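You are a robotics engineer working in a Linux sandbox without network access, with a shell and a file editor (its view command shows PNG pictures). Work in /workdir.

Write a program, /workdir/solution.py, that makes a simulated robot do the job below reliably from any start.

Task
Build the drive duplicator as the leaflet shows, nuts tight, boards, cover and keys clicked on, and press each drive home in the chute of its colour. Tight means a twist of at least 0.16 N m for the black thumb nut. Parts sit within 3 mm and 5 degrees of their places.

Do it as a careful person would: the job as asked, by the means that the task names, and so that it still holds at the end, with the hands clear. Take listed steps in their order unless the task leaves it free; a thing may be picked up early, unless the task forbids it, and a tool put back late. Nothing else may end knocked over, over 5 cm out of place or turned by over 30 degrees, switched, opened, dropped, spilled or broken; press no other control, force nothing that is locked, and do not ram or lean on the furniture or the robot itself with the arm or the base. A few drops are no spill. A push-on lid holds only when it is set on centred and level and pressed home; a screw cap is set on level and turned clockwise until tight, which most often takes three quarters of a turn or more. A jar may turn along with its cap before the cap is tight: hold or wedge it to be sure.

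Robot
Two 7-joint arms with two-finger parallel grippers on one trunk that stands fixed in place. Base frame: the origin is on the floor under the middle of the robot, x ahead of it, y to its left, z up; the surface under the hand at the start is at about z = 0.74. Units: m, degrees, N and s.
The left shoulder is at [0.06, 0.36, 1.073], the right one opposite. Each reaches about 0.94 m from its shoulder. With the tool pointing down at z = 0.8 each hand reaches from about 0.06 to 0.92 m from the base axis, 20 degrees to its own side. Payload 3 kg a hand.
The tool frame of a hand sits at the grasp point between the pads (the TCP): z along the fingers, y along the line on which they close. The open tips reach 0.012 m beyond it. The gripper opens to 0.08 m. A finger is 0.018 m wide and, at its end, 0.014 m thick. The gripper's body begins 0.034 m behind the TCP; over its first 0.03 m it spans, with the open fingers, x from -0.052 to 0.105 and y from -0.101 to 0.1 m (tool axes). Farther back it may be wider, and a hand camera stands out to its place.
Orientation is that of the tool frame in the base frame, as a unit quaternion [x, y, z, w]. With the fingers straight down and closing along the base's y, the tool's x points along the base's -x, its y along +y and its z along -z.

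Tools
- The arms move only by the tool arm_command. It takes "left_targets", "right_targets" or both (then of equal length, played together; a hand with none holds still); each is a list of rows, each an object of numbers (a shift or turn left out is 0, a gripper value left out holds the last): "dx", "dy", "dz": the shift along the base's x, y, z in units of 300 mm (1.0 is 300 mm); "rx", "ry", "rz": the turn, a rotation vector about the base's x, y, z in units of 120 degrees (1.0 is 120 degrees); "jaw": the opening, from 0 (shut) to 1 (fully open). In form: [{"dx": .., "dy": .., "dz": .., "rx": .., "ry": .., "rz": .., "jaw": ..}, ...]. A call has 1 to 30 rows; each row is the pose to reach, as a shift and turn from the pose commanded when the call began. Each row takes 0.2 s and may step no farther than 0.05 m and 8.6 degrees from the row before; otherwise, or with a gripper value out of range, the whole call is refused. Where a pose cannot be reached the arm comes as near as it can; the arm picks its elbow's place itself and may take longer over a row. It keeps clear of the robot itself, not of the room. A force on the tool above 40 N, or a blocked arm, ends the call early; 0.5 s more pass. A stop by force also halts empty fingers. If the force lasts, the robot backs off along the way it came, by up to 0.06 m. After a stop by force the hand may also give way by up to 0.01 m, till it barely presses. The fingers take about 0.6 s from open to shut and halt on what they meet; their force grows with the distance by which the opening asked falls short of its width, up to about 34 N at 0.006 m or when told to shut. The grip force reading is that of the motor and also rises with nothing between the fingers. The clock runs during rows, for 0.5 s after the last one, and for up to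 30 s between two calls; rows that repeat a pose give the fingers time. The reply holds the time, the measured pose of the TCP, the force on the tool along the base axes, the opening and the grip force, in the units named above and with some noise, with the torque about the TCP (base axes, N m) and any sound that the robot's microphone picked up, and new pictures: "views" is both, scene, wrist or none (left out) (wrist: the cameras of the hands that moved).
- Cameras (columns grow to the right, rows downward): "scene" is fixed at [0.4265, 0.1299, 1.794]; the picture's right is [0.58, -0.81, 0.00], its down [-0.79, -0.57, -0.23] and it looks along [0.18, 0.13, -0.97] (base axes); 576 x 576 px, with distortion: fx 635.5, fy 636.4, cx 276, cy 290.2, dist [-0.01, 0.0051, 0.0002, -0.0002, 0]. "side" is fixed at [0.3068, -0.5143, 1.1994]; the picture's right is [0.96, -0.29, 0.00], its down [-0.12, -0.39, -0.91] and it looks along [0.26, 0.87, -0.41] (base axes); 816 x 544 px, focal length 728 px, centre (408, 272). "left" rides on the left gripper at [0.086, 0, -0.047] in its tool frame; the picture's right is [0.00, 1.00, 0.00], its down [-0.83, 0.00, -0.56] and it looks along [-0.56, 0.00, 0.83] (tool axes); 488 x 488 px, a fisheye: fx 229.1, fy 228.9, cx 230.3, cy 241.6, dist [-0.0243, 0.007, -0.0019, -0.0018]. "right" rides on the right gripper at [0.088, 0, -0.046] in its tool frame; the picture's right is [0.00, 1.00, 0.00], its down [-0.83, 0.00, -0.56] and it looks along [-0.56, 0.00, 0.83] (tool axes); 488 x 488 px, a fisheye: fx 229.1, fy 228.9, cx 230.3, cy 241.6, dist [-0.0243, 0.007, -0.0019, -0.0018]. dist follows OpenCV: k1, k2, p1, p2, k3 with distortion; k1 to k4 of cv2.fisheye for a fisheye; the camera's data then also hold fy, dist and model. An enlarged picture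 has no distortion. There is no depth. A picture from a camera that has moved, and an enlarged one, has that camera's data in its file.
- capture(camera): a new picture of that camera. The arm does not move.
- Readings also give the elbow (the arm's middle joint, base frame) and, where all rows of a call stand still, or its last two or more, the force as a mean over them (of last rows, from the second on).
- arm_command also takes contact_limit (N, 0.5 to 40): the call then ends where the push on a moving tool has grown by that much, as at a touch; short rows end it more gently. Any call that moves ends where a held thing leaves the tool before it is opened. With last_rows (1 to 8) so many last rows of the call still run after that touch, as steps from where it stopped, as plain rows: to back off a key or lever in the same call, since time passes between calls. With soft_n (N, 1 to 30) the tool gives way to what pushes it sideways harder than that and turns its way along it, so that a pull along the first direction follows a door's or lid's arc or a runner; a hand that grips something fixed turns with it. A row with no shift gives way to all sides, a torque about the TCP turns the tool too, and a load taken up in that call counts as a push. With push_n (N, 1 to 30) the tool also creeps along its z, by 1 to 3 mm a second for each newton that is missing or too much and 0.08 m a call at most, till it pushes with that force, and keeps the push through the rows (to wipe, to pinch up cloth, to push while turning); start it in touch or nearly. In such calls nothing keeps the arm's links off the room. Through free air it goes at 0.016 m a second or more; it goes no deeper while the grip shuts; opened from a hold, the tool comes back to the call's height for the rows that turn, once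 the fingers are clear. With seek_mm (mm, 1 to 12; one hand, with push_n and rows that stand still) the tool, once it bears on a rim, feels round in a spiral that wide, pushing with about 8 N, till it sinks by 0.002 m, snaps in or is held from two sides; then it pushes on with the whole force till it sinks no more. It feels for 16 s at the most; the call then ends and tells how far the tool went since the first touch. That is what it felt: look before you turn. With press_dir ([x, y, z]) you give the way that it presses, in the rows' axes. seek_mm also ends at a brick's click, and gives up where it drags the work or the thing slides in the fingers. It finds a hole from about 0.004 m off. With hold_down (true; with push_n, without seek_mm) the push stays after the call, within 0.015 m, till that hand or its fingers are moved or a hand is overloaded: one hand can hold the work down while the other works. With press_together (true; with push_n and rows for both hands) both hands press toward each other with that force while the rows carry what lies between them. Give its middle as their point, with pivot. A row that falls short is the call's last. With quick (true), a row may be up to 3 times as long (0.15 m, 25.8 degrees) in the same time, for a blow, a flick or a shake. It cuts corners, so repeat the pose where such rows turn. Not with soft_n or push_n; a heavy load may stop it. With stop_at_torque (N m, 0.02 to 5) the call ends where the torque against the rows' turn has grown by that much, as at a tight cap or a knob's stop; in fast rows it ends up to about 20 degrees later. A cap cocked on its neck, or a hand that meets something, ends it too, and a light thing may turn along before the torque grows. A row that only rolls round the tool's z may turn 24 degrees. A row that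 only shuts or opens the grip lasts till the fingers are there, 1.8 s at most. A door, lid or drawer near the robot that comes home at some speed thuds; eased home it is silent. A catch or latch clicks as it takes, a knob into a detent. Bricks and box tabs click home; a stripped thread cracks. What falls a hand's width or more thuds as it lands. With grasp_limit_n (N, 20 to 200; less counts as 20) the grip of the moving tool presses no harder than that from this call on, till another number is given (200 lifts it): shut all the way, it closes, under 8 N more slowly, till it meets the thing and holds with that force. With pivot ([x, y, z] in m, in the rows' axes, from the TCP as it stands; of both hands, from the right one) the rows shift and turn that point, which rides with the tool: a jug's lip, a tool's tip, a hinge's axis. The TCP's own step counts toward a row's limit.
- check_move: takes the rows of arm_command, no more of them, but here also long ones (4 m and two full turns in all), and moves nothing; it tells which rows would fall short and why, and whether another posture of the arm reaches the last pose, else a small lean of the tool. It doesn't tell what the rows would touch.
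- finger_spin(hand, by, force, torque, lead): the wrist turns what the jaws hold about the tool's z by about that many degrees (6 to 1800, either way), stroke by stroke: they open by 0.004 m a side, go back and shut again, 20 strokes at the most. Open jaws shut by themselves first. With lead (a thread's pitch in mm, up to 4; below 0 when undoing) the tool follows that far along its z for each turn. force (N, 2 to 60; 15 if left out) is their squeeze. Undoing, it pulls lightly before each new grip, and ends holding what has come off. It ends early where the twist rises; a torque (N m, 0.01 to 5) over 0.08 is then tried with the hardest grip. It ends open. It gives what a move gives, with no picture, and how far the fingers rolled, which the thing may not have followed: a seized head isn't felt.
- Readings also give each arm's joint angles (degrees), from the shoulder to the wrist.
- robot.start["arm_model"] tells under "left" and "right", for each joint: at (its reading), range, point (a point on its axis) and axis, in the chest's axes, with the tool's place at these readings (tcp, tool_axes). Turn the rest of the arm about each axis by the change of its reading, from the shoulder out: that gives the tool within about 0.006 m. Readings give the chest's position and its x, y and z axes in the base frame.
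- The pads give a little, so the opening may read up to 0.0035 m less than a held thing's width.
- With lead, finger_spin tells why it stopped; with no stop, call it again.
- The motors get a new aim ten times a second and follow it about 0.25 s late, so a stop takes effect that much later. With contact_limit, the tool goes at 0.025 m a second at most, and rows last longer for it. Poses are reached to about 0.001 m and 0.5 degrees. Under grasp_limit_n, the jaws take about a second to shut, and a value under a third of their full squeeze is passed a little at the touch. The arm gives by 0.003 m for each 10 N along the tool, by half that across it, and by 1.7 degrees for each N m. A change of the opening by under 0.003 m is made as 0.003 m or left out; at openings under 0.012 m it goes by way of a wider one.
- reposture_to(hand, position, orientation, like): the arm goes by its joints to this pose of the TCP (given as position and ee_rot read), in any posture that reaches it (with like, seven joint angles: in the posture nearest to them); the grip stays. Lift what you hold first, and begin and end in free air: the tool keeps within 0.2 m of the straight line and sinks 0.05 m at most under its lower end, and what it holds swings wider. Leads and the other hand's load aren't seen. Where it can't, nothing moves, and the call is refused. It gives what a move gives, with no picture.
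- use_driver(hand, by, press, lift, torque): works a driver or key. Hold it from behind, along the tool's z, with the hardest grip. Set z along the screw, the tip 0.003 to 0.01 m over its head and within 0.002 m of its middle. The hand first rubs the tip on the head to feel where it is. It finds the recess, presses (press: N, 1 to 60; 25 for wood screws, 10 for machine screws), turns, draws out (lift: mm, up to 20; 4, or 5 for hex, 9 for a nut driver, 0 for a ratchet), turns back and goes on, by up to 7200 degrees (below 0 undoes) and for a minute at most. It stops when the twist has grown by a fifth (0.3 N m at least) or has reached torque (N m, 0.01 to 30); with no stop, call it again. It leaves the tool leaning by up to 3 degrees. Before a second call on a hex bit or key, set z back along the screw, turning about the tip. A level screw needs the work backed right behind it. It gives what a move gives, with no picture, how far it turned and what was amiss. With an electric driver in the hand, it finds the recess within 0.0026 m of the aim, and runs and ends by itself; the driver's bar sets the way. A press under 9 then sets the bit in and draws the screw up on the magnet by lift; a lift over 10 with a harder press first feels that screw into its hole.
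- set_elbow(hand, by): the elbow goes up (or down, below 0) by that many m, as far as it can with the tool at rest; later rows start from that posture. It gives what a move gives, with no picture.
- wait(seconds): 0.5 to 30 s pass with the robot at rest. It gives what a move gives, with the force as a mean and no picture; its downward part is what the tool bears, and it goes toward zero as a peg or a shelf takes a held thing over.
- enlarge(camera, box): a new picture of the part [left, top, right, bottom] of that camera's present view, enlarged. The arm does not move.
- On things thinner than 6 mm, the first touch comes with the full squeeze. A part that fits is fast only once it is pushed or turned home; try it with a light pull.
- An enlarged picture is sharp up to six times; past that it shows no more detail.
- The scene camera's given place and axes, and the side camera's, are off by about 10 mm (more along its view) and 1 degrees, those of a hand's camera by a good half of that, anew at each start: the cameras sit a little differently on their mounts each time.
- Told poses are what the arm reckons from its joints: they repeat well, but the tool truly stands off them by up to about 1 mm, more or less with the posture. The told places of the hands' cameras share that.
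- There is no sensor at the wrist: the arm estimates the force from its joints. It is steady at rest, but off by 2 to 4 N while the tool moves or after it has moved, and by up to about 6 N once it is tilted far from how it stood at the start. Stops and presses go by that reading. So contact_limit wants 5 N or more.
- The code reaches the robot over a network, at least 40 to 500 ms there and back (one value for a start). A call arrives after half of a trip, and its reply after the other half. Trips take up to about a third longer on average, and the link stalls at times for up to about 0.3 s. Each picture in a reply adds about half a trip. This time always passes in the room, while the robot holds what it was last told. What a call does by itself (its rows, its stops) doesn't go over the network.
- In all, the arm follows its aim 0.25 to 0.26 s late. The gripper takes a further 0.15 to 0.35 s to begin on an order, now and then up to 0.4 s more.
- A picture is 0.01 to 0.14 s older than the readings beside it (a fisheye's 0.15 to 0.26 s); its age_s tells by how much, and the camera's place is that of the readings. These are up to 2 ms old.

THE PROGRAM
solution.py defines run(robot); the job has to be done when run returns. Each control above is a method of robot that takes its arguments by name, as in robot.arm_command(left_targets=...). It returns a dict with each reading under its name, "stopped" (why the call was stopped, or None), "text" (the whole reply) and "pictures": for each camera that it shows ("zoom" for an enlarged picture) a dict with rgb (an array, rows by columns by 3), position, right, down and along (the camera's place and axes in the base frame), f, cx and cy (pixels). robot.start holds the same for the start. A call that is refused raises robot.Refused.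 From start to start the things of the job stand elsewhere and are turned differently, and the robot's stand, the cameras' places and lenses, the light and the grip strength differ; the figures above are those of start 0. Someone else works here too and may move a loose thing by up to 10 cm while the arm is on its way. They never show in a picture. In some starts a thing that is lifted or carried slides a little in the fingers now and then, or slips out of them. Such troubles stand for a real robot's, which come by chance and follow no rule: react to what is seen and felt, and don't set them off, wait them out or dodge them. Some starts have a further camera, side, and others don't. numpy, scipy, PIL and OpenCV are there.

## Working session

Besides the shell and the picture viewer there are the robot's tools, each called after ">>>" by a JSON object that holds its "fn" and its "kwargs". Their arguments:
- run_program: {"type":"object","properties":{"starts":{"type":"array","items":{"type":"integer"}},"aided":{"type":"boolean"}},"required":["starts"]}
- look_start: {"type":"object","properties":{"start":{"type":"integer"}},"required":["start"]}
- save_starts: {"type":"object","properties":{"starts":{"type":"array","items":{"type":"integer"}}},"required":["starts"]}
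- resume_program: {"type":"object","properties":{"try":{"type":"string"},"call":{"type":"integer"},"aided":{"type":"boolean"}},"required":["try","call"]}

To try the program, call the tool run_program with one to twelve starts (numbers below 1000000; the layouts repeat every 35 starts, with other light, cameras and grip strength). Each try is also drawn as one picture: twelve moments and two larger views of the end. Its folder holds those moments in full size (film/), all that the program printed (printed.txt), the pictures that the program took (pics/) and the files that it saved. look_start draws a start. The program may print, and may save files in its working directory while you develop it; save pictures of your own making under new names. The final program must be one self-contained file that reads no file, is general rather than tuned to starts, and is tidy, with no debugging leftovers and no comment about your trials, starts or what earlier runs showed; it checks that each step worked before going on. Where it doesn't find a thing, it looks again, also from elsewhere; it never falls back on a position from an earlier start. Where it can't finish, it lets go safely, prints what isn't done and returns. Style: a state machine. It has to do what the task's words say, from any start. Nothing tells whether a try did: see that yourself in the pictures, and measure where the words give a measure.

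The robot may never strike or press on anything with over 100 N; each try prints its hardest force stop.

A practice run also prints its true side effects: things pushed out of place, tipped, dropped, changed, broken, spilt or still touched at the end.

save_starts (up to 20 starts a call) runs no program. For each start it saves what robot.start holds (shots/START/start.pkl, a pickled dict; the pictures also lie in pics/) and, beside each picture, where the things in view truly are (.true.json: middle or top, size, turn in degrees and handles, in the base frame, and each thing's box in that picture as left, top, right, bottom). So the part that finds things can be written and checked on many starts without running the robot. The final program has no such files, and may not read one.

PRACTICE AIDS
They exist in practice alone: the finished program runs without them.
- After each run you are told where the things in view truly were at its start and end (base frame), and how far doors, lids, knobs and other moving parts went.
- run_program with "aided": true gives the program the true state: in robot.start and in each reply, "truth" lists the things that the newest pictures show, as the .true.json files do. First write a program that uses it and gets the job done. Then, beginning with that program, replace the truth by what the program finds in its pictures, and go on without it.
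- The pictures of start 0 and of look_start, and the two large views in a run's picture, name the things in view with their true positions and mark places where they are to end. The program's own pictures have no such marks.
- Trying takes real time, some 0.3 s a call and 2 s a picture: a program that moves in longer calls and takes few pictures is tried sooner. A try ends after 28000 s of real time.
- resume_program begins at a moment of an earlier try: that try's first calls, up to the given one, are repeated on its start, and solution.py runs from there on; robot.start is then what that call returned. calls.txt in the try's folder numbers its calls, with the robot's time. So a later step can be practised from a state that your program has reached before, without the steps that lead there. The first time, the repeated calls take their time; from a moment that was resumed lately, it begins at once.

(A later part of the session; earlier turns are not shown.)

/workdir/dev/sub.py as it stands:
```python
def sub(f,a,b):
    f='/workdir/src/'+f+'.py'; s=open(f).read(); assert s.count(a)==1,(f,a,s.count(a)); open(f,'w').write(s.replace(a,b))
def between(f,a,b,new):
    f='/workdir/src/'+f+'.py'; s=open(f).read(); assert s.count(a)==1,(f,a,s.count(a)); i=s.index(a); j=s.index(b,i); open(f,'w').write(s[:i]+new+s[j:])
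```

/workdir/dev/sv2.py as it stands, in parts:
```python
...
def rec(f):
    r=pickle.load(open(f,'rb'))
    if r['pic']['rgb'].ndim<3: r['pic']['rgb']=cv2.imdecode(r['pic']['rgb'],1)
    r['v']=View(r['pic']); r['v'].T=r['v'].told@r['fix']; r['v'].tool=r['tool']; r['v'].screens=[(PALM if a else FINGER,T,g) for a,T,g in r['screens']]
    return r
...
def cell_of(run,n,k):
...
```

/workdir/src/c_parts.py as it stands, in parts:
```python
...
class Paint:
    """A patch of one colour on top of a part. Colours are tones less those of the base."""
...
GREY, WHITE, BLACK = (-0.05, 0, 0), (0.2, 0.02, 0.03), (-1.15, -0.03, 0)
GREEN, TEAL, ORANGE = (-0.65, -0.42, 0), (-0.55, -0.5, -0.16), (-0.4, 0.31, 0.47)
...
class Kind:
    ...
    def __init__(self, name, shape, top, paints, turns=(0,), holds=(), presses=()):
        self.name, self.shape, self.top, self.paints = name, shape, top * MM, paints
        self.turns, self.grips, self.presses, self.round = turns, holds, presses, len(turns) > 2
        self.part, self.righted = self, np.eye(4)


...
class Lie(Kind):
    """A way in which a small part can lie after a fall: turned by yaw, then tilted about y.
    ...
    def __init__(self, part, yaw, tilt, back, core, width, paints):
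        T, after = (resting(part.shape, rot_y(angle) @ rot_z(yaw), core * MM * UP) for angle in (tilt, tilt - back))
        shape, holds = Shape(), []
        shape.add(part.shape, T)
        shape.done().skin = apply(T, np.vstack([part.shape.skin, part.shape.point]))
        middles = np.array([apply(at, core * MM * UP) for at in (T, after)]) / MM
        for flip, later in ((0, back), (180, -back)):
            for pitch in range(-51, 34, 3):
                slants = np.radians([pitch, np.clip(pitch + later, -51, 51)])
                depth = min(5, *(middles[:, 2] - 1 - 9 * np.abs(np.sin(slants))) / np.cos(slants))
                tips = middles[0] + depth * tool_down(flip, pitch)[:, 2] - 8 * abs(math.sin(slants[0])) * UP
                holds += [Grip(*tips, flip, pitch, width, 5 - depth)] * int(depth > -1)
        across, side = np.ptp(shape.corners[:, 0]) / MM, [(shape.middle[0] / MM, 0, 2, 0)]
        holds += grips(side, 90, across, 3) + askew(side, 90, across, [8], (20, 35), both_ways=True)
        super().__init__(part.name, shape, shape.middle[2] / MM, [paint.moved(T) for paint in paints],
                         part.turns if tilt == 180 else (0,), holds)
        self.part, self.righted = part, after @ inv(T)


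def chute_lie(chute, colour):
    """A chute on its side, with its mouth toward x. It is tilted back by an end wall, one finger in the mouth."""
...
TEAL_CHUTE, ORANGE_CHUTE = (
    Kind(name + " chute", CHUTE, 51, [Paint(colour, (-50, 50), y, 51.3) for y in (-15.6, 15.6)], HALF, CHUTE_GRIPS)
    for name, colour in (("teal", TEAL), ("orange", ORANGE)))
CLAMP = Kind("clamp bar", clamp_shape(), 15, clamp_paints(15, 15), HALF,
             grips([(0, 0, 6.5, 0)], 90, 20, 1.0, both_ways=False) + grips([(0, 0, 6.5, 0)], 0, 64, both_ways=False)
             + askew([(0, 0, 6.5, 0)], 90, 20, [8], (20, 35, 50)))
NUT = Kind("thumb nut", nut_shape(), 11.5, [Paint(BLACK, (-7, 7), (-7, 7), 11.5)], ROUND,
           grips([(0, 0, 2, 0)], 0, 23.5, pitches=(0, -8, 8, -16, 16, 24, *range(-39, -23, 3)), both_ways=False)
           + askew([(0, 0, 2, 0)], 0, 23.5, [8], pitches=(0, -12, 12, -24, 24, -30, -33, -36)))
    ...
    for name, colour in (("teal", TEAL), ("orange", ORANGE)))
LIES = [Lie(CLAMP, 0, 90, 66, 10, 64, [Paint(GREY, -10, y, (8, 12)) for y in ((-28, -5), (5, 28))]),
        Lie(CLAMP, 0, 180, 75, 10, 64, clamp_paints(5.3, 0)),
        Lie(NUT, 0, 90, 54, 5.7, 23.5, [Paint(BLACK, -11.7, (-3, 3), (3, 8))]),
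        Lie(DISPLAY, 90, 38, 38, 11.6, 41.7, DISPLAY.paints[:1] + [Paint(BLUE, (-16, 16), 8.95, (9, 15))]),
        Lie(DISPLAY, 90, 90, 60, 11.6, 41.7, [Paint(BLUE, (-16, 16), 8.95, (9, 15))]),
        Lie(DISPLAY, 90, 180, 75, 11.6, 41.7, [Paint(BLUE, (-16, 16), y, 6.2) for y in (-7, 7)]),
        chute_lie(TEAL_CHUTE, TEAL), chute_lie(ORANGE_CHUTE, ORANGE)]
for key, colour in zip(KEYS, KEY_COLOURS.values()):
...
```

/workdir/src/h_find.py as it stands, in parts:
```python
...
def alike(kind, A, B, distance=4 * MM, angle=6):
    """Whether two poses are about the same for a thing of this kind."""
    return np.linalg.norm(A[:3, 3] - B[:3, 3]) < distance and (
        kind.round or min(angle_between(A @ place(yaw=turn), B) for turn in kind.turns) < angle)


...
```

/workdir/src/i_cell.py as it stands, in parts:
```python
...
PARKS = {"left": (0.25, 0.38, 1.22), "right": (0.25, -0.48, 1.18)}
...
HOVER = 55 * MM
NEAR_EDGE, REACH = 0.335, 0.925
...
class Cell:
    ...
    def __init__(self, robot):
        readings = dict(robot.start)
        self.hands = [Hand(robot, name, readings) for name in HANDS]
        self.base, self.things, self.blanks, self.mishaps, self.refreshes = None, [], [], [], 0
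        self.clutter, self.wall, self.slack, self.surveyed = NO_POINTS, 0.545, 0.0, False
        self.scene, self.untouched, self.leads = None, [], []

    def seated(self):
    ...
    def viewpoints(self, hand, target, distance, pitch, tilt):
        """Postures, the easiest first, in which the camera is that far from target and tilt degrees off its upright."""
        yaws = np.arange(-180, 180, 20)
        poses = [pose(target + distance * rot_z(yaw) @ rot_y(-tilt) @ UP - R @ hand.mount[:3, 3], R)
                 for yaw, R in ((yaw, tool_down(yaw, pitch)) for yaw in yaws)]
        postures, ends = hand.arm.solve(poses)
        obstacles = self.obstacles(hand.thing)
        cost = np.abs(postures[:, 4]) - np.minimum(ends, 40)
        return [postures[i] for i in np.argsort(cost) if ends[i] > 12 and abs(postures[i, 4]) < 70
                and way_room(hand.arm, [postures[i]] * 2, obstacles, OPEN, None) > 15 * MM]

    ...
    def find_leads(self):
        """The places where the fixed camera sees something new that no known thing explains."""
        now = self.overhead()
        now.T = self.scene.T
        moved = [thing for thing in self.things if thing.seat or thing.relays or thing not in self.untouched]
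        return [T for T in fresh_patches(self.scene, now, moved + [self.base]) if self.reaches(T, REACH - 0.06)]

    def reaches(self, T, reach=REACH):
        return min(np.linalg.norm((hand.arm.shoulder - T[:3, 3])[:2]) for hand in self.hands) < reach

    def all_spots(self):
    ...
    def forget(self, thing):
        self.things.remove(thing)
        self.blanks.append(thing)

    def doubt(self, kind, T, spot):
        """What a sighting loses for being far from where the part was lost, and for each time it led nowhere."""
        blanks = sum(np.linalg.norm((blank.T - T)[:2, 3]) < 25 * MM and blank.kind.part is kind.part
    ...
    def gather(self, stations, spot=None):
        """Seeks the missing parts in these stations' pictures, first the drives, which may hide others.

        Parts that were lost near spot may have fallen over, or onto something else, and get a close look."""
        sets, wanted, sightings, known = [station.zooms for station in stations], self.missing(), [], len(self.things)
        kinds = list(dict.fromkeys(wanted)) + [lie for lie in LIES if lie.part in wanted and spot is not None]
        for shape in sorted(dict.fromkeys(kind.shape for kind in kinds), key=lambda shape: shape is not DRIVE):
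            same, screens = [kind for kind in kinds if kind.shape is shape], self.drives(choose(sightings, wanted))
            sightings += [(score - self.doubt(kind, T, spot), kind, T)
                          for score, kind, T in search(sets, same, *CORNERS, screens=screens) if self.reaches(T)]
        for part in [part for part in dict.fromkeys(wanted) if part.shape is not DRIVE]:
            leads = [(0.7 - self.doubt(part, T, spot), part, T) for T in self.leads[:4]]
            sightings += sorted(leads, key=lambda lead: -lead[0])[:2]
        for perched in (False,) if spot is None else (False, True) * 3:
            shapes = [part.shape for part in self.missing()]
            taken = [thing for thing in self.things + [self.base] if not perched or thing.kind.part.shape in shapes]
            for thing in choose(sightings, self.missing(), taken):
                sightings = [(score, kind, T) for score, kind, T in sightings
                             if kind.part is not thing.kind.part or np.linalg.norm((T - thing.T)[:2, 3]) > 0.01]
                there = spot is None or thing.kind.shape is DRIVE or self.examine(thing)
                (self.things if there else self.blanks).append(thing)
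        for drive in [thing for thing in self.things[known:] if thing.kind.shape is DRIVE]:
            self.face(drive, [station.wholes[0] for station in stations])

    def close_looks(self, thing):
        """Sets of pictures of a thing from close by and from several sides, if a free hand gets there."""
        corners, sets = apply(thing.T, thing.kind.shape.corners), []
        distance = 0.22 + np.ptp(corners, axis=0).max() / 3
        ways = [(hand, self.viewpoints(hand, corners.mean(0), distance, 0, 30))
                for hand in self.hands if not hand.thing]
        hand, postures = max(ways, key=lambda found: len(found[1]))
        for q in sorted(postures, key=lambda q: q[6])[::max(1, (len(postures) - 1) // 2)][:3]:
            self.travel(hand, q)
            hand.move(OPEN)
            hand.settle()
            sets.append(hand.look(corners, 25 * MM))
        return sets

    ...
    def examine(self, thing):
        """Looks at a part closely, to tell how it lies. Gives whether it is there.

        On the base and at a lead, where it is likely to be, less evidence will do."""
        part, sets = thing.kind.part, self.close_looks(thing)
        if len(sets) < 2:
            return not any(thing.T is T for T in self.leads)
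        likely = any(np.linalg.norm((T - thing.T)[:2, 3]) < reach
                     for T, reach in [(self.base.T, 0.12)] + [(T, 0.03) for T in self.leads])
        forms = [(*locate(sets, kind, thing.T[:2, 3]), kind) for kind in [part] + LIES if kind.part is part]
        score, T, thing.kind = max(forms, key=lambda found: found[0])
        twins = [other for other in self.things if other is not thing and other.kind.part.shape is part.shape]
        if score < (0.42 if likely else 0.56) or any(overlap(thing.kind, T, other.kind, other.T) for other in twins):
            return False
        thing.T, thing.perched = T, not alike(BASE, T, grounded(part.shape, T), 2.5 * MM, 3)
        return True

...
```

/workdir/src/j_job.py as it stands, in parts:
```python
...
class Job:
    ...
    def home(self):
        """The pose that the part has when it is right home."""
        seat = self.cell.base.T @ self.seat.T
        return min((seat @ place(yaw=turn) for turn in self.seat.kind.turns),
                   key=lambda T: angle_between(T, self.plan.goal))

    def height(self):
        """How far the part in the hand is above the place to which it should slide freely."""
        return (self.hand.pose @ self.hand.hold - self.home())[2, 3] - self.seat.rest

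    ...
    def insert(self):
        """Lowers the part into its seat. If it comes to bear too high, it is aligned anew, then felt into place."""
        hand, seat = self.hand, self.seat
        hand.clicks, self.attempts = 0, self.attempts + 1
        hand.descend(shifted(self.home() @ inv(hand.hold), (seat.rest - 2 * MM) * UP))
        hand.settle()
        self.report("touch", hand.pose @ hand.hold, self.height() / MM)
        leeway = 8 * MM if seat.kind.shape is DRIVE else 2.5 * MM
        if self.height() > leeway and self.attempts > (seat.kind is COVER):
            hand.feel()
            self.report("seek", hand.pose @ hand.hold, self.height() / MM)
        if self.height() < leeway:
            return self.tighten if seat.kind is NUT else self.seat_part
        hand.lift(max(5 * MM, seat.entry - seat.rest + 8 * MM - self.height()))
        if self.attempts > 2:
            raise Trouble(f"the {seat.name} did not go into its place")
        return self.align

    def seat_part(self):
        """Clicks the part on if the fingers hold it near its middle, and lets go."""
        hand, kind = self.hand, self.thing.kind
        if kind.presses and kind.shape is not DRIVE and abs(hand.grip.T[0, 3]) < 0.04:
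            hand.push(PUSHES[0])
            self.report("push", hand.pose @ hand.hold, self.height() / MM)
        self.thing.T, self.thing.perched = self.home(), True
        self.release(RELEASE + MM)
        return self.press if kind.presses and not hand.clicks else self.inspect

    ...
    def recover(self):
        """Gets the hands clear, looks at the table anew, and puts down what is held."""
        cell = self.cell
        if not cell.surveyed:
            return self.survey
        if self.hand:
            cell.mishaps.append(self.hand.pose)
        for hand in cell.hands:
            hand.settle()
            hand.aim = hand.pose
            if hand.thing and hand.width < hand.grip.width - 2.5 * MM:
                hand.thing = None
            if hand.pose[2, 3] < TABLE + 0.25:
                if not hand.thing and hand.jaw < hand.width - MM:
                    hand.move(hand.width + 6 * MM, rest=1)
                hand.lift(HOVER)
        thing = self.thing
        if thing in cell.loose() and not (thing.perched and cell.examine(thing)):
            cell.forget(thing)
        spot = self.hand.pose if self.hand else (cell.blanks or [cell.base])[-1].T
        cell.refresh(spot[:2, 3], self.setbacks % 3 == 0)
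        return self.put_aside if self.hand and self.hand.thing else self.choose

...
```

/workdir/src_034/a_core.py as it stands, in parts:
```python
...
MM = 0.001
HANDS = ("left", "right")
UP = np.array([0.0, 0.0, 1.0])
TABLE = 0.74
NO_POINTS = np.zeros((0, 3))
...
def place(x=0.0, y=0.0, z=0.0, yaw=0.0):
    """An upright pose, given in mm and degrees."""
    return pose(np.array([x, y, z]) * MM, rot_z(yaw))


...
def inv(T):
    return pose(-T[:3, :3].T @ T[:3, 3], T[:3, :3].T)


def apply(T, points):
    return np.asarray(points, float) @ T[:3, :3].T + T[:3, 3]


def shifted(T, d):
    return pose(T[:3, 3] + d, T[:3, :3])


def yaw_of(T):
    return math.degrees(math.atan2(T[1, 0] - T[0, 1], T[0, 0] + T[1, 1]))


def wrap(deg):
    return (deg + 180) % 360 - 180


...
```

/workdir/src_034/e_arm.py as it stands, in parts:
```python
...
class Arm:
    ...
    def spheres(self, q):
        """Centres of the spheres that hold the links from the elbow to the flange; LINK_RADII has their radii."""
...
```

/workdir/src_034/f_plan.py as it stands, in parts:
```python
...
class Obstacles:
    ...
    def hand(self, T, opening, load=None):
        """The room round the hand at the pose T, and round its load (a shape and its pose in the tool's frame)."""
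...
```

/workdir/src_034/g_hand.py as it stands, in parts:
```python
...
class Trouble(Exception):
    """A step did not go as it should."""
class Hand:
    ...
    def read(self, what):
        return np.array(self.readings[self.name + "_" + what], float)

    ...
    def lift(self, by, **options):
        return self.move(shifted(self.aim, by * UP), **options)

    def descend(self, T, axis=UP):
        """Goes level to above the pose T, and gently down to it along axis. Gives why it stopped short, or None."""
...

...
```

View /workdir/v/a.png

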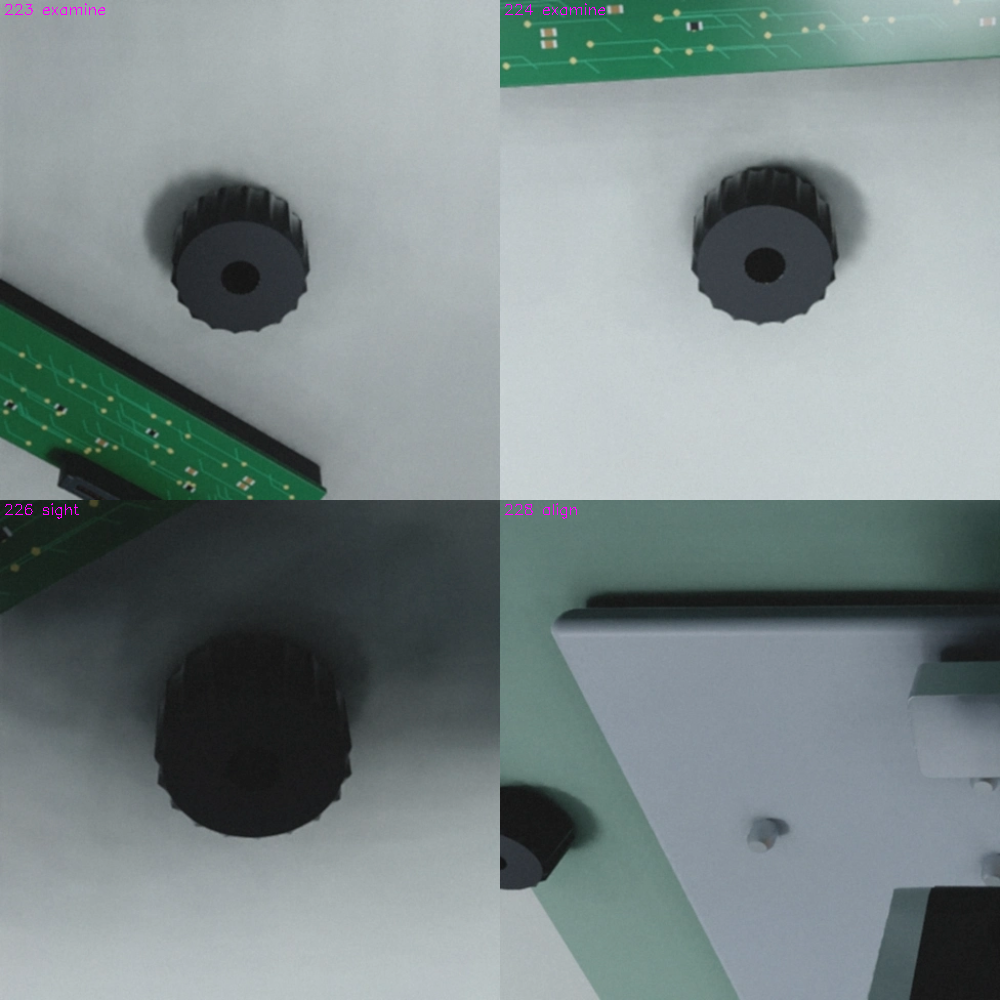

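```bash
cd /workdir; grep -n "def nut_shape" -A12 src/c_parts.py; for f in runs/03[2357]_start*/log.txt; do awk -v f=$f '/^== /{n=($0~/thumb nut -> (left|right)/)} n&&/^  (touch|seek)/{print f, $0; print "      ", prev} {prev=$0}' $f; done | cut -c1-170 | awk '{printf "%s%s", $0, (NR%2?" ":"\n")}' | sed -E 's/true-est.*foot/foot/; s/inB.*contact_limit.: 7.0.//; s/STOP.*/STOP/' | cut -c1-150; python3 - <<'EOF'
exec(open('/workdir/dev/sv2.py').read())
ims=[]
for run,n,ks in ((37,13,(223,224,225)),(37,4,(108,109,110)),(37,23,(203,204,205))):
    row=[]
    for k in ks:
        r=rec(glob.glob(f'/workdir/runs/{run:03d}_start{n}/p{k:03d}_*.pkl')[0]); im=r['v'].rgb; h=im.shape[0]; c=im[h//4:3*h//4,h//4:3*h//4]
        row.append(cv2.resize((255*(c/255.)**0.55).astype(np.uint8),(400,400),interpolation=cv2.INTER_CUBIC))
    ims.append(np.hstack(row))
cv2.imwrite('/workdir/v/a.png',np.vstack(ims)[...,::-1])
EOF
```

```text
78:def nut_shape():
79-    s = Shape(0.6)
80-    s.cylinder(0, 0, 11.7, 0, 10.5, top=0, sides=0.5, foot=0.5)
81-    s.cylinder(0, 0, 11, 10.5, 11.5, sides=0)
82-    s.ring(0, 0, 3.35, 11.5, wall=-1)
83-    return s.done()
84-
85-
86-def display_shape():
87-    s = Shape(0.7)
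88-    s.box(-20.85, 20.85, -8.95, 8.95, 6.2, 17, foot=1)
89-    s.box(-15, 15, -1.8, 1.8, 0, 6.2, top=0, foot=1)
90-    s.rim(rectangle(-18.1, 18.1, -6.55, 6.55), 17)
runs/032_start37/log.txt   touch 0.36 foot32.0  [692.3 220.6 786.4] F [ 1.4 -0.7 -0.8] w22.4 g38  STOP
runs/032_start37/log.txt   touch -0.39 foot32.0  [680.9  46.5 785.7] F [0.4 1.7 1.7] w22.7 g38  STOP
runs/032_start38/log.txt   touch -1.01 foot32.0  [612.1  52.5 785.8] F [-1.2  2.4 -0.9] w22.8 g40  STOP
runs/032_start38/log.txt   touch 6.25 foot39.0  [588.8 226.  792.7] F [0.4 1.  1.9] w23.2 g39  STOP
runs/032_start38/log.txt   seek -0.65 foot32.0 inB [88.6 26.9 32. ] y-126.0           #643 806.7 l arm_ {'contact_limit': 5} [588.  225.8 785.9] F [1.
runs/032_start39/log.txt   touch 6.78 foot38.0  [532.4 158.8 791.4] F [-0.5  0.   0.1] w22.6 g31  STOP
runs/032_start39/log.txt   seek 0.18 foot32.0 inB [-88.5  26.6  32. ] y-133.0           #510 592.9 r arm_ {'contact_limit': 5} [531.8 158.9 784.9] F [
runs/032_start39/log.txt   touch -0.08 foot32.0  [701.4 101.5 786.5] F [ 1.2 -0.7  1.6] w23.2 g31  STOP
runs/032_start42/log.txt   touch 0.19 foot32.0  [693.5 283.2 785.8] F [0.5 2.2 2. ] w22.6 g33  STOP
runs/032_start42/log.txt   touch 0.50 foot32.0  [707.4 108.4 786.3] F [-2.8 -1.   1.6] w23.0 g33  STOP
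runs/032_start43/log.txt   touch 0.45 foot32.0  [665.8  26.5 786.3] F [-0.2  0.   1.2] w22.9 g28  STOP
runs/032_start43/log.txt   touch 6.86 foot39.0  [692.5 200.7 793.8] F [1.2 0.4 0.3] w23.2 g28  STOP
runs/032_start43/log.txt   seek -0.24 foot32.0 inB [-87.8  28.1  32. ] y26.0           #578 772.5 l arm_ {'contact_limit': 5} [691.1 199.6 786.9] F [ 
runs/035_start44/log.txt   touch -0.20 foot32.0  [675.7 211.9 785.9] F [2.  1.5 0.3] w22.9 g36  STOP
runs/035_start44/log.txt   touch -0.49 foot32.0  [688.3  36.1 785.6] F [ 0.2 -0.1  1.6] w22.6 g36  STOP
runs/035_start47/log.txt   touch -0.41 foot32.0  [565.2  37.7 786.2] F [-0.9 -2.5  2.4] w22.7 g36  STOP
runs/035_start47/log.txt   touch 0.37 foot32.0  [740.8  39.3 786.5] F [-2.2 -2.   3.2] w22.7 g37 
runs/035_start49/log.txt   touch -0.31 foot32.0  [672.7 258.2 787.4] F [-1.3  0.6  0.9] w22.4 g39  STOP
runs/035_start49/log.txt   touch -0.01 foot32.0  [700.4  85.5 786. ] F [-0.5  1.3  1.1] w22.4 g39  STOP
runs/035_start51/log.txt   touch -0.68 foot32.0  [670.3 251.5 787. ] F [ 1.1 -0.8  2.3] w22.6 g43  STOP
runs/035_start51/log.txt   touch -0.70 foot32.0  [642.3  79.2 786. ] F [0.4 0.6 3. ] w22.6 g43  STOP
runs/035_start52/log.txt   touch 0.32 foot32.0  [675.1 260.3 786.1] F [ 1.2 -1.6  1.3] w23.1 g36  STOP
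runs/035_start52/log.txt   touch -1.15 foot32.0  [674.2  85.9 785.7] F [-0.9  0.3  2.5] w22.7 g36 
runs/035_start62/log.txt   touch -0.51 foot32.0  [648.4  78.9 786.4] F [-1.3  0.9  0.4] w22.3 g41  STOP
runs/035_start62/log.txt   touch 0.06 foot32.0  [662.6 254.3 786.5] F [-1.  -2.3  0. ] w22.3 g42  STOP
runs/037_start13/log.txt   touch -1.80 foot30.0  [652.3 239.5 784.9] F [-1.4  0.9  1.3] w22.7 g38 
runs/037_start23/log.txt   touch 0.34             #503 658.6 l arm_ {'contact_limit': 7.0} [691.2 220.  786.5] F [-0.2 -0.1  0.4] w22.9 g28  STOP
runs/037_start4/log.txt   touch 0.24             #342 508.1 r arm_ {'contact_limit': 7.0} [533.1 158.3 786.1] F [-1.4 -1.2  1.2] w22.9 g40  STOP
runs/037_start6/log.txt   touch 0.05 foot32.0  [626.1 202.8 786.5] F [ 0.2 -0.4  0.8] w22.8 g37  STOP
```

View /workdir/v/a.png

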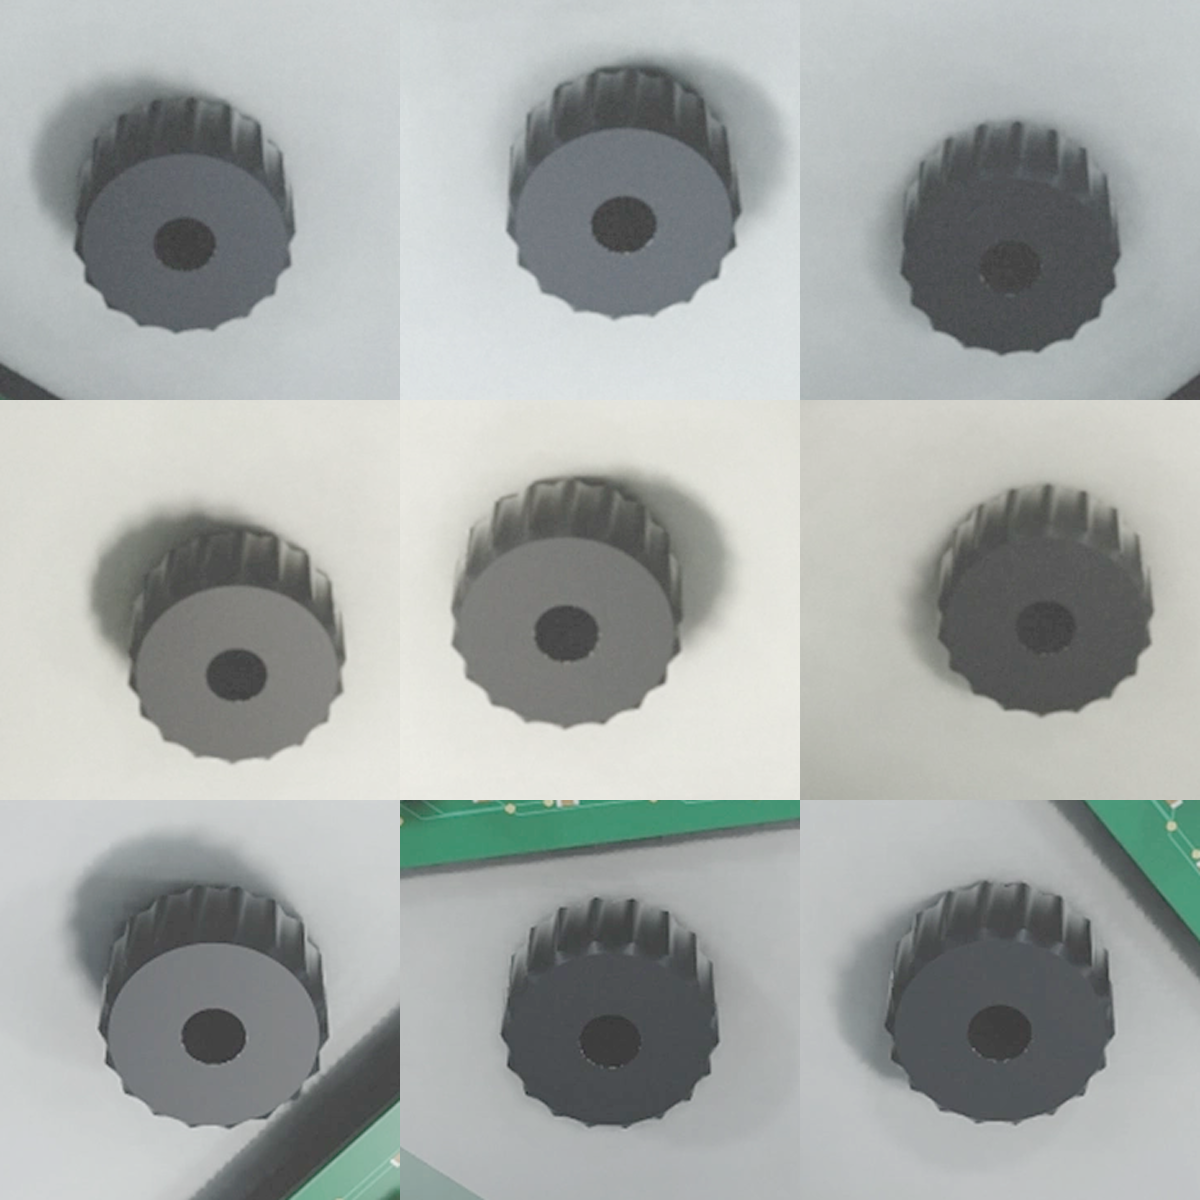

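```bash
cd /workdir; sed -n 130,210p src/f_plan.py; cat > dev/t80.py <<'EOF'
exec(open("/workdir/dev/sv2.py").read())
cell,_=cell_of(37,4,3); h=cell.hands[1]; spot=np.array(PARKS['left'])+0.07*UP
for at in [(0.33,0.13),(0.35,0.15),(0.37,0.16),(0.33,0.1),(0.42,0.1),(0.45,-0.05)]:
    P=cell.viewpoints(h,np.r_[at,TABLE],0.4,-20,0); c,T=h.arm.spheres(np.array(P))
    print(at,[((t[:3,3]*1e3).round().tolist()[:2],round(d,2)) for t,d in zip(T,np.linalg.norm(c-spot,axis=2).min(1))][:5])
for at in [(0.3,0.33),(0.35,0.4)]:
  for h,o in ((cell.hands[1],'left'),(cell.hands[0],'right')):
    P=cell.viewpoints(h,np.r_[at,TABLE],0.225,0,30); c,T=h.arm.spheres(np.array(P))
    print(h.name,at,[((t[:3,3]*1e3).round().tolist()[:2],round(d,2)) for t,d in zip(T,np.linalg.norm(c-np.array(PARKS[o])-0.07*UP,axis=2).min(1))])
EOF
python3 dev/t80.py | sed 's/np.float64//g'
```

```text
                    self.cost, self.grip = cost, pick.grips[i]
                    (_, self.start, self.first), (_, self.goal, self.last) = pick.best(i), put.best(i)


def cheapest(thing, picks, puts, bar=np.inf):
    """The best of the hands' plans that costs less than bar, or None."""
    best = None
    for pick, put in zip(picks, puts):
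        plan = Plan(thing, pick, put, bar)
        if plan.cost < bar:
            best, bar = plan, plan.cost
    return best


def way(arm, q0, q1):
    """Postures that take the tool from q0 to q1 along a straight line, turning about the upright."""
    share = np.linspace(0, 1, 13)[:, None]
    along = arm.chain(q0 + share * (q1 - q0))[2]
    yaw = np.unwrap([yaw_of(T[:3, :3] @ DOWN) for T in along], period=360)
    A, B = (pose(along[i, :3, 3], rot_z(-yaw[i]) @ along[i, :3, :3]) for i in (0, -1))
    lean = math.degrees(math.acos(min(1.0, -max(A[2, 2], B[2, 2]))))
    n = math.ceil(max(np.linalg.norm(B[:3, 3] - A[:3, 3]) / 0.3, abs(yaw[-1] - yaw[0]) * lean / 3500,
                      np.abs(q1 - q0)[:6].max() / 70, 0.1))
    share = np.arange(1, n + 1) / n
    poses = [blend(A, B, s) for s in share]
    for T, s in zip(poses, share):
        T[:3, :3] = rot_z(yaw[0] + s * (yaw[-1] - yaw[0])) @ T[:3, :3]
    even = q0 + share[:, None] * (q1 - q0)
    q, ends = arm.solve(poses, even)
    good = (ends > 2) & (np.abs(q - even).max(1) < 50)
    good[-1] = False
    return np.where(good[:, None], q, even)


def way_room(arm, postures, obstacles, opening, load):
    steps = [np.linspace(a, b, 2 + int(np.abs(b - a).max() / 5)) for a, b in zip(postures, postures[1:])]
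    return min(min(obstacles.links(centres), obstacles.hand(T, opening, load))
               for centres, T in zip(*arm.spheres(np.vstack(steps))))


def stepped(arm, q, height=0.0, left=np.inf):
    """The posture with the tool at least that high and at most that far left, drawn in as far as need be."""
    T = arm.chain(q)[2][0]
    shift = np.array([0, min(0, left - T[1, 3]), max(0, height - T[2, 3])])
    if np.linalg.norm(shift) < 15 * MM:
        return q
    inward = unit((arm.shoulder - T[:3, 3]) * [1, 1, 0])
    there, ends = arm.solve([shifted(T, shift + d * inward) for d in np.arange(8) * 0.02], q)
    return there[np.argmax(ends > 3)] if np.any(ends > 3) else q


def detour(arm, q0, q1):
    """A posture halfway from q0 to q1 but farther out, which keeps the elbow from swinging behind the shoulder."""
    T = arm.chain((q0 + q1) / 2)[2][0]
    q, ends = arm.solve(shifted(T, 0.15 * unit((T[:3, 3] - arm.shoulder) * [1, 1, 0])), (q0 + q1) / 2)
    return q[0] if ends[0] > 3 else (q0 + q1) / 2


def route(arm, q0, q1, obstacles, opening, load):
    """The postures by which the tool gets from q0 to q1 as low and as straight as is safe, or None.

    If need be, it draws away from the wall before it turns, or goes round farther out."""
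    tightest = min(way_room(arm, [q, q], obstacles, opening, load) for q in (q0, q1))
    best, most = None, min(0, tightest) - 3 * MM
    for direct, off_wall in ((True, 0), (True, 0.2), (False, 0), (False, 0.2)):
        for height in (0, 0.09, 0.13, 0.17, 0.21, 0.26, 0.31, 0.36):
            ends = [stepped(arm, q, obstacles.table + height) for q in (q0, q1)]
            first, last = (stepped(arm, q, left=obstacles.wall - off_wall) for q in ends)
            if off_wall and first is ends[0] and last is ends[1]:
                break
            stops = [ends[0], first] + ([] if direct else [detour(arm, first, last)]) + [last, ends[1]]
            postures = [q for a, b in zip(stops, stops[1:]) if a is not b for q in way(arm, a, b)]
            postures = [ends[0]] * (ends[0] is not q0) + postures + [q1] * (ends[1] is not q1)
            room = way_room(arm, [q0] + postures, obstacles, opening, load)
            if room >= min(25 * MM, 0.8 * tightest):
                return postures
            if room > most:
                best, most = postures, room
    return best
(0.33, 0.13) [([362.0, 187.0], (0.17)), ([341.0, 194.0], (0.15)), ([380.0, 172.0], (0.21)), ([318.0, 194.0], (0.12)), ([391.0, 153.0], (0.24))]
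(0.35, 0.15) [([382.0, 207.0], (0.16)), ([361.0, 214.0], (0.14)), ([400.0, 192.0], (0.2)), ([338.0, 214.0], (0.11)), ([411.0, 173.0], (0.24))]
(0.37, 0.16) [([431.0, 183.0], (0.24)), ([358.0, 224.0], (0.12)), ([402.0, 217.0], (0.16)), ([381.0, 224.0], (0.13)), ([420.0, 202.0], (0.2))]
(0.33, 0.1) [([362.0, 157.0], (0.2)), ([380.0, 142.0], (0.23)), ([341.0, 164.0], (0.17)), ([391.0, 123.0], (0.27)), ([318.0, 164.0], (0.14))]
(0.42, 0.1) [([452.0, 157.0], (0.22)), ([470.0, 142.0], (0.26)), ([431.0, 164.0], (0.2)), ([481.0, 123.0], (0.31)), ([408.0, 164.0], (0.19))]
(0.45, -0.05) [([500.0, -8.0], (0.39)), ([511.0, -27.0], (0.42)), ([482.0, 7.0], (0.35)), ([515.0, -49.0], (0.46)), ([461.0, 14.0], (0.33))]
right (0.3, 0.33) [([320.0, 346.0], (0.18)), ([325.0, 338.0], (0.18)), ([326.0, 329.0], (0.18)), ([324.0, 321.0], (0.19)), ([274.0, 331.0], (0.17)), ([319.0, 313.0], (0.19)), ([275.0, 322.0], (0.17)), ([312.0, 307.0], (0.19)), ([280.0, 314.0], (0.18)), ([304.0, 304.0], (0.19)), ([287.0, 308.0], (0.18)), ([295.0, 305.0], (0.18)), ([313.0, 352.0], (0.17)), ([276.0, 339.0], (0.17)), ([305.0, 355.0], (0.17))]Traceback (most recent call last):
  File "/workdir/dev/t80.py", line 8, in <module>
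    P=cell.viewpoints(h,np.r_[at,TABLE],0.225,0,30); c,T=h.arm.spheres(np.array(P))
                                                         ~~~~~~~~~~~~~^^^^^^^^^^^^^
  File "/workdir/src/e_arm.py", line 65, in spheres
    places, axes, T = self.chain(q)
                      ~~~~~~~~~~^^^
  File "/workdir/src/e_arm.py", line 20, in chain
    turn = np.radians(np.atleast_2d(q) - self.zero)
                      ~~~~~~~~~~~~~~~~~^~~~~~~~~~~
ValueError: operands could not be broadcast together with shapes (1,0) (7,) 
```

```bash
cd /workdir; cat > /tmp/ed4.py <<'EOF'
exec(open('/workdir/dev/sub.py').read())
sub('i_cell','''        cost = np.abs(postures[:, 4]) - np.minimum(ends, 40)
        return [postures[i] for i in np.argsort(cost) if ends[i] > 12 and abs(postures[i, 4]) < 70
''','''        parked = [PARKS[name] + 0.07 * UP for name in HANDS if name != hand.name]
        apart = np.linalg.norm(hand.arm.spheres(postures)[0] - parked, axis=2).min(1) > 0.24
        cost = np.abs(postures[:, 4]) - np.minimum(ends, 40)
        return [postures[i] for i in np.argsort(cost) if ends[i] > 12 and abs(postures[i, 4]) < 70 and apart[i]
''')
EOF
python3 /tmp/ed4.py; cat > dev/t80.py <<'EOF'
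exec(open("/workdir/dev/sv2.py").read())
cell,_=cell_of(37,4,3); cell.things=[]; cell.clutter=NO_POINTS
for args in ((0.225,0,30),(0.225,20,30),(0.225,-15,25)):
  print(args)
  for y in np.arange(0.5,-0.31,-0.1):
    print('%5.2f'%y,' '.join('%2d/%-2d'%tuple(len(cell.viewpoints(h,np.r_[x,y,TABLE],*args)) for h in cell.hands) for x in (0.3,0.35,0.4,0.45,0.6,0.75,0.85,0.9,0.95)))
EOF
python3 dev/t80.py | sed 's/np.float64//g'
```

```text
(0.225, 0, 30)
 0.50  0/0   0/0   0/0   0/0   0/0   0/0   0/0   0/0   0/0 
 0.40  0/0   0/0   2/0  11/0  13/0  13/0   9/0   0/0   0/0 
 0.30  0/0   0/0   3/3  15/7  15/0  15/0  11/0   0/0   0/0 
 0.20  0/11  0/16  8/15 16/15 15/13 15/0   8/0   0/0   0/0 
 0.10  4/16 12/15 15/15 15/15 15/15 15/0   0/0   0/0   0/0 
 0.00 15/15 15/15 15/15 16/16 15/15 13/13  0/0   0/0   0/0 
-0.10 16/4  15/12 15/15 15/15 15/15  0/15  0/0   0/0   0/0 
-0.20 15/0  16/0  15/8  15/16 13/15  0/15  0/8   0/0   0/0 
-0.30  4/0   9/0  16/2  15/15  0/15  0/15  0/11  0/0   0/0 
(0.225, 20, 30)
 0.50  0/0   0/0   0/0   1/0   1/0   2/0   1/0   0/0   0/0 
 0.40  0/0   3/0   3/0   3/0   9/0   9/0   7/0   6/0   0/0 
 0.30  0/0   5/2   5/2   8/5  14/5  15/0   9/0   6/0   0/0 
 0.20  4/9   5/9   7/10 11/12 14/10 13/0   8/0   4/0   0/0 
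 0.10  6/14  8/15 11/14 13/14 14/13 11/7   7/0   2/0   0/0 
 0.00 12/12 14/14 14/14 14/14 14/14 10/10  4/3   0/0   0/0 
-0.10 14/6  15/8  14/11 14/13 13/14  7/11  0/7   0/1   0/0 
-0.20 13/4  15/5  14/7  14/11 10/14  0/14  0/8   0/4   0/0 
-0.30  8/0   8/4   9/5   8/8   5/14  0/15  0/9   0/6   0/0 
(0.225, -15, 25)
 0.50  0/0   0/0   0/0   0/0   0/0   0/0   0/0   0/0   0/0 
 0.40  0/0   0/0   4/0  17/0  16/0  16/0   8/0   0/0   0/0 
 0.30  0/0   0/0   6/2  16/7  16/0  15/0   8/0   0/0   0/0 
 0.20  0/11  0/16 14/16 16/16 16/11 16/0   6/0   0/0   0/0 
 0.10  8/16 15/16 16/16 17/16 15/15 15/0   0/0   0/0   0/0 
 0.00 17/17 16/16 16/16 16/16 16/16 12/12  0/0   0/0   0/0 
-0.10 16/8  16/15 16/17 16/17 15/15  0/15  0/0   0/0   0/0 
-0.20 15/0  16/0  16/14 16/16 11/16  0/16  0/6   0/0   0/0 
-0.30  6/0   8/0  15/6  15/16  0/16  0/15  0/8   0/0   0/0 
```

```bash
cd /workdir; sed -i 's/for args in .*/for args in ((0.28,15,40),(0.32,20,45),(0.33,-20,0)):/' dev/t80.py; python3 dev/t80.py | sed 's/np.float64//g'
```

```text
(0.28, 15, 40)
 0.50  0/0   0/0   0/0   1/0   2/0   3/0   2/0   1/0   0/0 
 0.40  2/0   2/0   2/0   2/0   6/1   5/0   5/0   4/0   3/0 
 0.30  4/4   6/5   6/6   8/5  14/6  12/0   9/0   7/0   5/0 
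 0.20  5/9   6/9   7/10  9/9  14/10 10/5   8/0   6/0   4/0 
 0.10  6/12  7/14  9/14 11/14 14/11 10/7   7/4   5/0   2/0 
 0.00  9/9  10/10 12/13 14/14 14/14 10/10  6/6   3/3   0/0 
-0.10 14/6  15/7  14/9  14/11 11/14  7/10  4/7   0/5   0/2 
-0.20 12/5  13/6  14/7  11/9  10/14  5/10  0/8   0/6   0/4 
-0.30  9/4   9/6   8/6   7/8   6/14  0/12  0/9   0/7   0/5 
(0.32, 20, 45)
 0.50  0/0   0/0   0/0   1/0   3/0   3/0   3/0   2/0   2/0 
 0.40  2/0   2/0   2/2   2/3   4/3   5/0   5/0   4/0   3/0 
 0.30  5/6   5/7   5/7   4/6   8/5   6/3   6/0   6/0   5/0 
 0.20  6/10  7/9   7/9   8/8  14/7  10/5   8/3   6/0   6/0 
 0.10  6/8   7/11  9/12 10/11 12/10 10/8   7/4   6/4   5/0 
 0.00  9/8   9/9   9/9  12/12 11/11  9/9   6/6   5/5   3/3 
-0.10 10/6  12/7  13/9  12/10 10/12  8/10  4/7   4/6   0/5 
-0.20 11/6  11/7  10/7   9/8   9/14  5/10  3/8   0/6   0/6 
-0.30 10/6   8/7   8/7   7/7   5/12  3/9   0/8   0/7   0/6 
(0.33, -20, 0)
 0.50  0/0   1/0   2/0   3/0   3/0   3/0   1/0   0/0   0/0 
 0.40  3/0   4/0   5/0   6/0  10/0   7/0   5/0   4/0   3/0 
 0.30  6/0   8/0  10/1  12/3  16/3  11/0   7/0   4/0   2/0 
 0.20  8/6  10/7  12/7  13/7  16/5  10/3   6/0   4/0   3/0 
 0.10 11/10 12/11 13/11 15/12 16/11  9/5   5/2   3/0   0/0 
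 0.00 14/14 15/15 16/16 16/16 15/15  6/6   3/3   2/2   0/0 
-0.10 15/11 16/12 17/13 16/15 11/16  5/9   2/5   0/3   0/1 
-0.20 10/8  10/10  9/12  9/13  6/16  3/10  0/6   0/4   0/3 
-0.30  5/7   6/8   5/10  5/12  4/16  0/11  0/7   0/4   0/2 
```

```bash
cd /workdir; grep -n "LIES" src/*.py | grep -v "^src/c_parts" | cut -c1-170; cat > /tmp/ed5.py <<'EOF'
exec(open('/workdir/dev/sub.py').read())
import re
for f in ('h_find','i_cell','j_job'):
    p='/workdir/src/%s.py'%f; s=open(p).read()
    s=re.sub(r'(kind|kinds\[0\]) in LIES',r'\1.fallen',s); open(p,'w').write(s)
sub('c_parts','''        self.part, self.righted = self, np.eye(4)
''','''        self.part, self.fallen, self.righted = self, False, np.eye(4)
''')
sub('c_parts','''                         part.turns if tilt == 180 else (0,), holds)
        self.part, self.righted = part, after @ inv(T)
''','''                         (0,) if tilt % 180 else part.turns, holds)
        self.part, self.fallen, self.righted = part, True, after @ inv(T)
''')
sub('c_parts','''LIES = [Lie(CLAMP, 0, 90,''','''# The faces of a nut look alike. That it is overturned is only found out on its stud.
OVERTURNED_NUT = Lie(NUT, 0, 0, 76, 5.7, 23.5, NUT.paints)
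NUT_ON_RIM = Lie(NUT, 0, 90, 54, 5.7, 23.5, [Paint(BLACK, -11.7, (-3, 3), (3, 8))])
LIES = [Lie(CLAMP, 0, 90,''')
sub('c_parts','''        Lie(NUT, 0, 90, 54, 5.7, 23.5, [Paint(BLACK, -11.7, (-3, 3), (3, 8))]),
''','')
sub('c_parts','''chute_lie(ORANGE_CHUTE, ORANGE)]''','''chute_lie(ORANGE_CHUTE, ORANGE), NUT_ON_RIM]''')
sub('i_cell','''        self.scene, self.untouched, self.leads = None, [], []
''','''        self.scene, self.untouched, self.leads, self.lost = None, [], [], None
''')
sub('i_cell','''if self.reaches(T, REACH - 0.06)]

    def reaches(self, T, reach=REACH):
        return min(np.linalg.norm((hand.arm.shoulder - T[:3, 3])[:2]) for hand in self.hands) < reach
''','''if self.reaches(T)]

    def reaches(self, T):
        return min(np.linalg.norm((hand.arm.shoulder - T[:3, 3])[:2]) for hand in self.hands) < REACH
''')
sub('i_cell','''        self.blanks.append(thing)

    def doubt''','''        self.blanks.append(thing)
        self.lost = thing

    def doubt''')
sub('i_cell','''        corners, sets = apply(thing.T, thing.kind.shape.corners), []
        distance = 0.22 + np.ptp(corners, axis=0).max() / 3
        ways = [(hand, self.viewpoints(hand, corners.mean(0), distance, 0, 30))
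                for hand in self.hands if not hand.thing]
        hand, postures = max(ways, key=lambda found: len(found[1]))
''','''        corners, ways, sets = apply(thing.T, thing.kind.shape.corners), [], []
        middle, margin = corners.mean(0), np.ptp(corners, axis=0).max() / 3
        for distance, pitch, tilt in ((0.22, 0, 30), (0.28, 15, 40), (0.32, -20, 0)):
            ways += [(hand, self.viewpoints(hand, middle, distance + margin, pitch, tilt))
                     for hand in self.hands if not hand.thing]
            hand, postures = max(ways, key=lambda found: len(found[1]))
            if len(postures) > 2:
                break
''')
sub('i_cell','''            return not any(thing.T is T for T in self.leads)
''','''            return not thing.kind.fallen and not any(thing.T is T for T in self.leads)
''')
sub('i_cell','''        thing.T, thing.perched = T, not alike(''','''        if thing.kind is NUT_ON_RIM and self.lost and abs(wrap(yaw_of(T) - yaw_of(self.lost.T))) > 90:
            T = T @ place(yaw=180)
        thing.T, thing.perched = T, not alike(''')
sub('j_job','''(cell.blanks or [cell.base])[-1].T''','''(cell.lost or cell.base).T''')
sub('j_job','''        if self.thing.kind.fallen:
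            raise Trouble(f"the {self.thing.kind.name} had fallen over")
''','''        if goal[2, 2] < 0.99:
            raise Trouble(f"the {self.thing.kind.name} had fallen over")
''')
sub('j_job','''        hand.descend(shifted(self.home() @ inv(hand.hold), (seat.rest - 2 * MM) * UP))
''','''        hand.descend(shifted(self.home() @ inv(hand.hold), (0 if seat.kind is NUT else seat.rest - 2 * MM) * UP))
''')
sub('j_job','''        if self.height() < leeway:
            return self.tighten if''','''        if seat.kind is NUT and self.height() < -4 * MM:
            return self.take_off
        if self.height() < leeway:
            return self.tighten if''')
sub('j_job','''    def seat_part(self):''','''    def take_off(self):
        """A nut that slides down past its thread is upside down. It is put aside, where it gets tipped over."""
        self.thing.kind = OVERTURNED_NUT
        self.hand.lift(HOVER)
        raise Trouble(f"the {self.seat.name} did not take its thread")

    def seat_part(self):''')
EOF
python3 /tmp/ed5.py; grep -n "LIES\|fallen" src/[h-j]*.py | cut -c1-170;  awk 'length>120{print FILENAME": "FNR}' src/*.py
```

```text
src/h_find.py:53:    if kind in LIES:
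src/h_find.py:65:    eye, halves = (-views[0].T[:3, 2], 2) if kind in LIES else (UP, 1)
src/h_find.py:133:    poses = [T @ place(yaw=yaw) for yaw in (range(-6, 7, 2) if kind in LIES else [0])]
src/h_find.py:149:    everywhere, lying = [view for views in sets for view in views], kinds[0] in LIES
src/i_cell.py:208:        kinds = list(dict.fromkeys(wanted)) + [lie for lie in LIES if lie.part in wanted and spot is not None]
src/i_cell.py:258:        forms = [(*locate(sets, kind, thing.T[:2, 3]), kind) for kind in [part] + LIES if kind.part is part]
src/i_cell.py:335:        yaws = {1: range(0, 360, 45), 2: range(0, 180, 30)}.get(1 if thing.kind in LIES else len(thing.kind.turns), [0])
src/i_cell.py:389:            plan = not best[1] and thing.kind in LIES and self.aside(thing)
src/i_cell.py:403:        relays = (self.relay(thing, picks, puts, np.inf) for puts in tried[:3] if thing.kind in LIES)
src/j_job.py:220:        if self.thing.kind in LIES:
src/h_find.py:53:    if kind.fallen:
src/h_find.py:65:    eye, halves = (-views[0].T[:3, 2], 2) if kind.fallen else (UP, 1)
src/h_find.py:133:    poses = [T @ place(yaw=yaw) for yaw in (range(-6, 7, 2) if kind.fallen else [0])]
src/h_find.py:149:    everywhere, lying = [view for views in sets for view in views], kinds[0].fallen
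src/i_cell.py:207:        Parts that were lost near spot may have fallen over, or onto something else, and get a close look."""
src/i_cell.py:209:        kinds = list(dict.fromkeys(wanted)) + [lie for lie in LIES if lie.part in wanted and spot is not None]
src/i_cell.py:259:            return not thing.kind.fallen and not any(thing.T is T for T in self.leads)
src/i_cell.py:262:        forms = [(*locate(sets, kind, thing.T[:2, 3]), kind) for kind in [part] + LIES if kind.part is part]
src/i_cell.py:341:        yaws = {1: range(0, 360, 45), 2: range(0, 180, 30)}.get(1 if thing.kind.fallen else len(thing.kind.turns), [0])
src/i_cell.py:395:            plan = not best[1] and thing.kind.fallen and self.aside(thing)
src/i_cell.py:400:        """The next move in taking a thing to a free spot, or None. One that has fallen over is tilted back there."""
src/i_cell.py:409:        relays = (self.relay(thing, picks, puts, np.inf) for puts in tried[:3] if thing.kind.fallen)
src/j_job.py:221:            raise Trouble(f"the {self.thing.kind.name} had fallen over")
```

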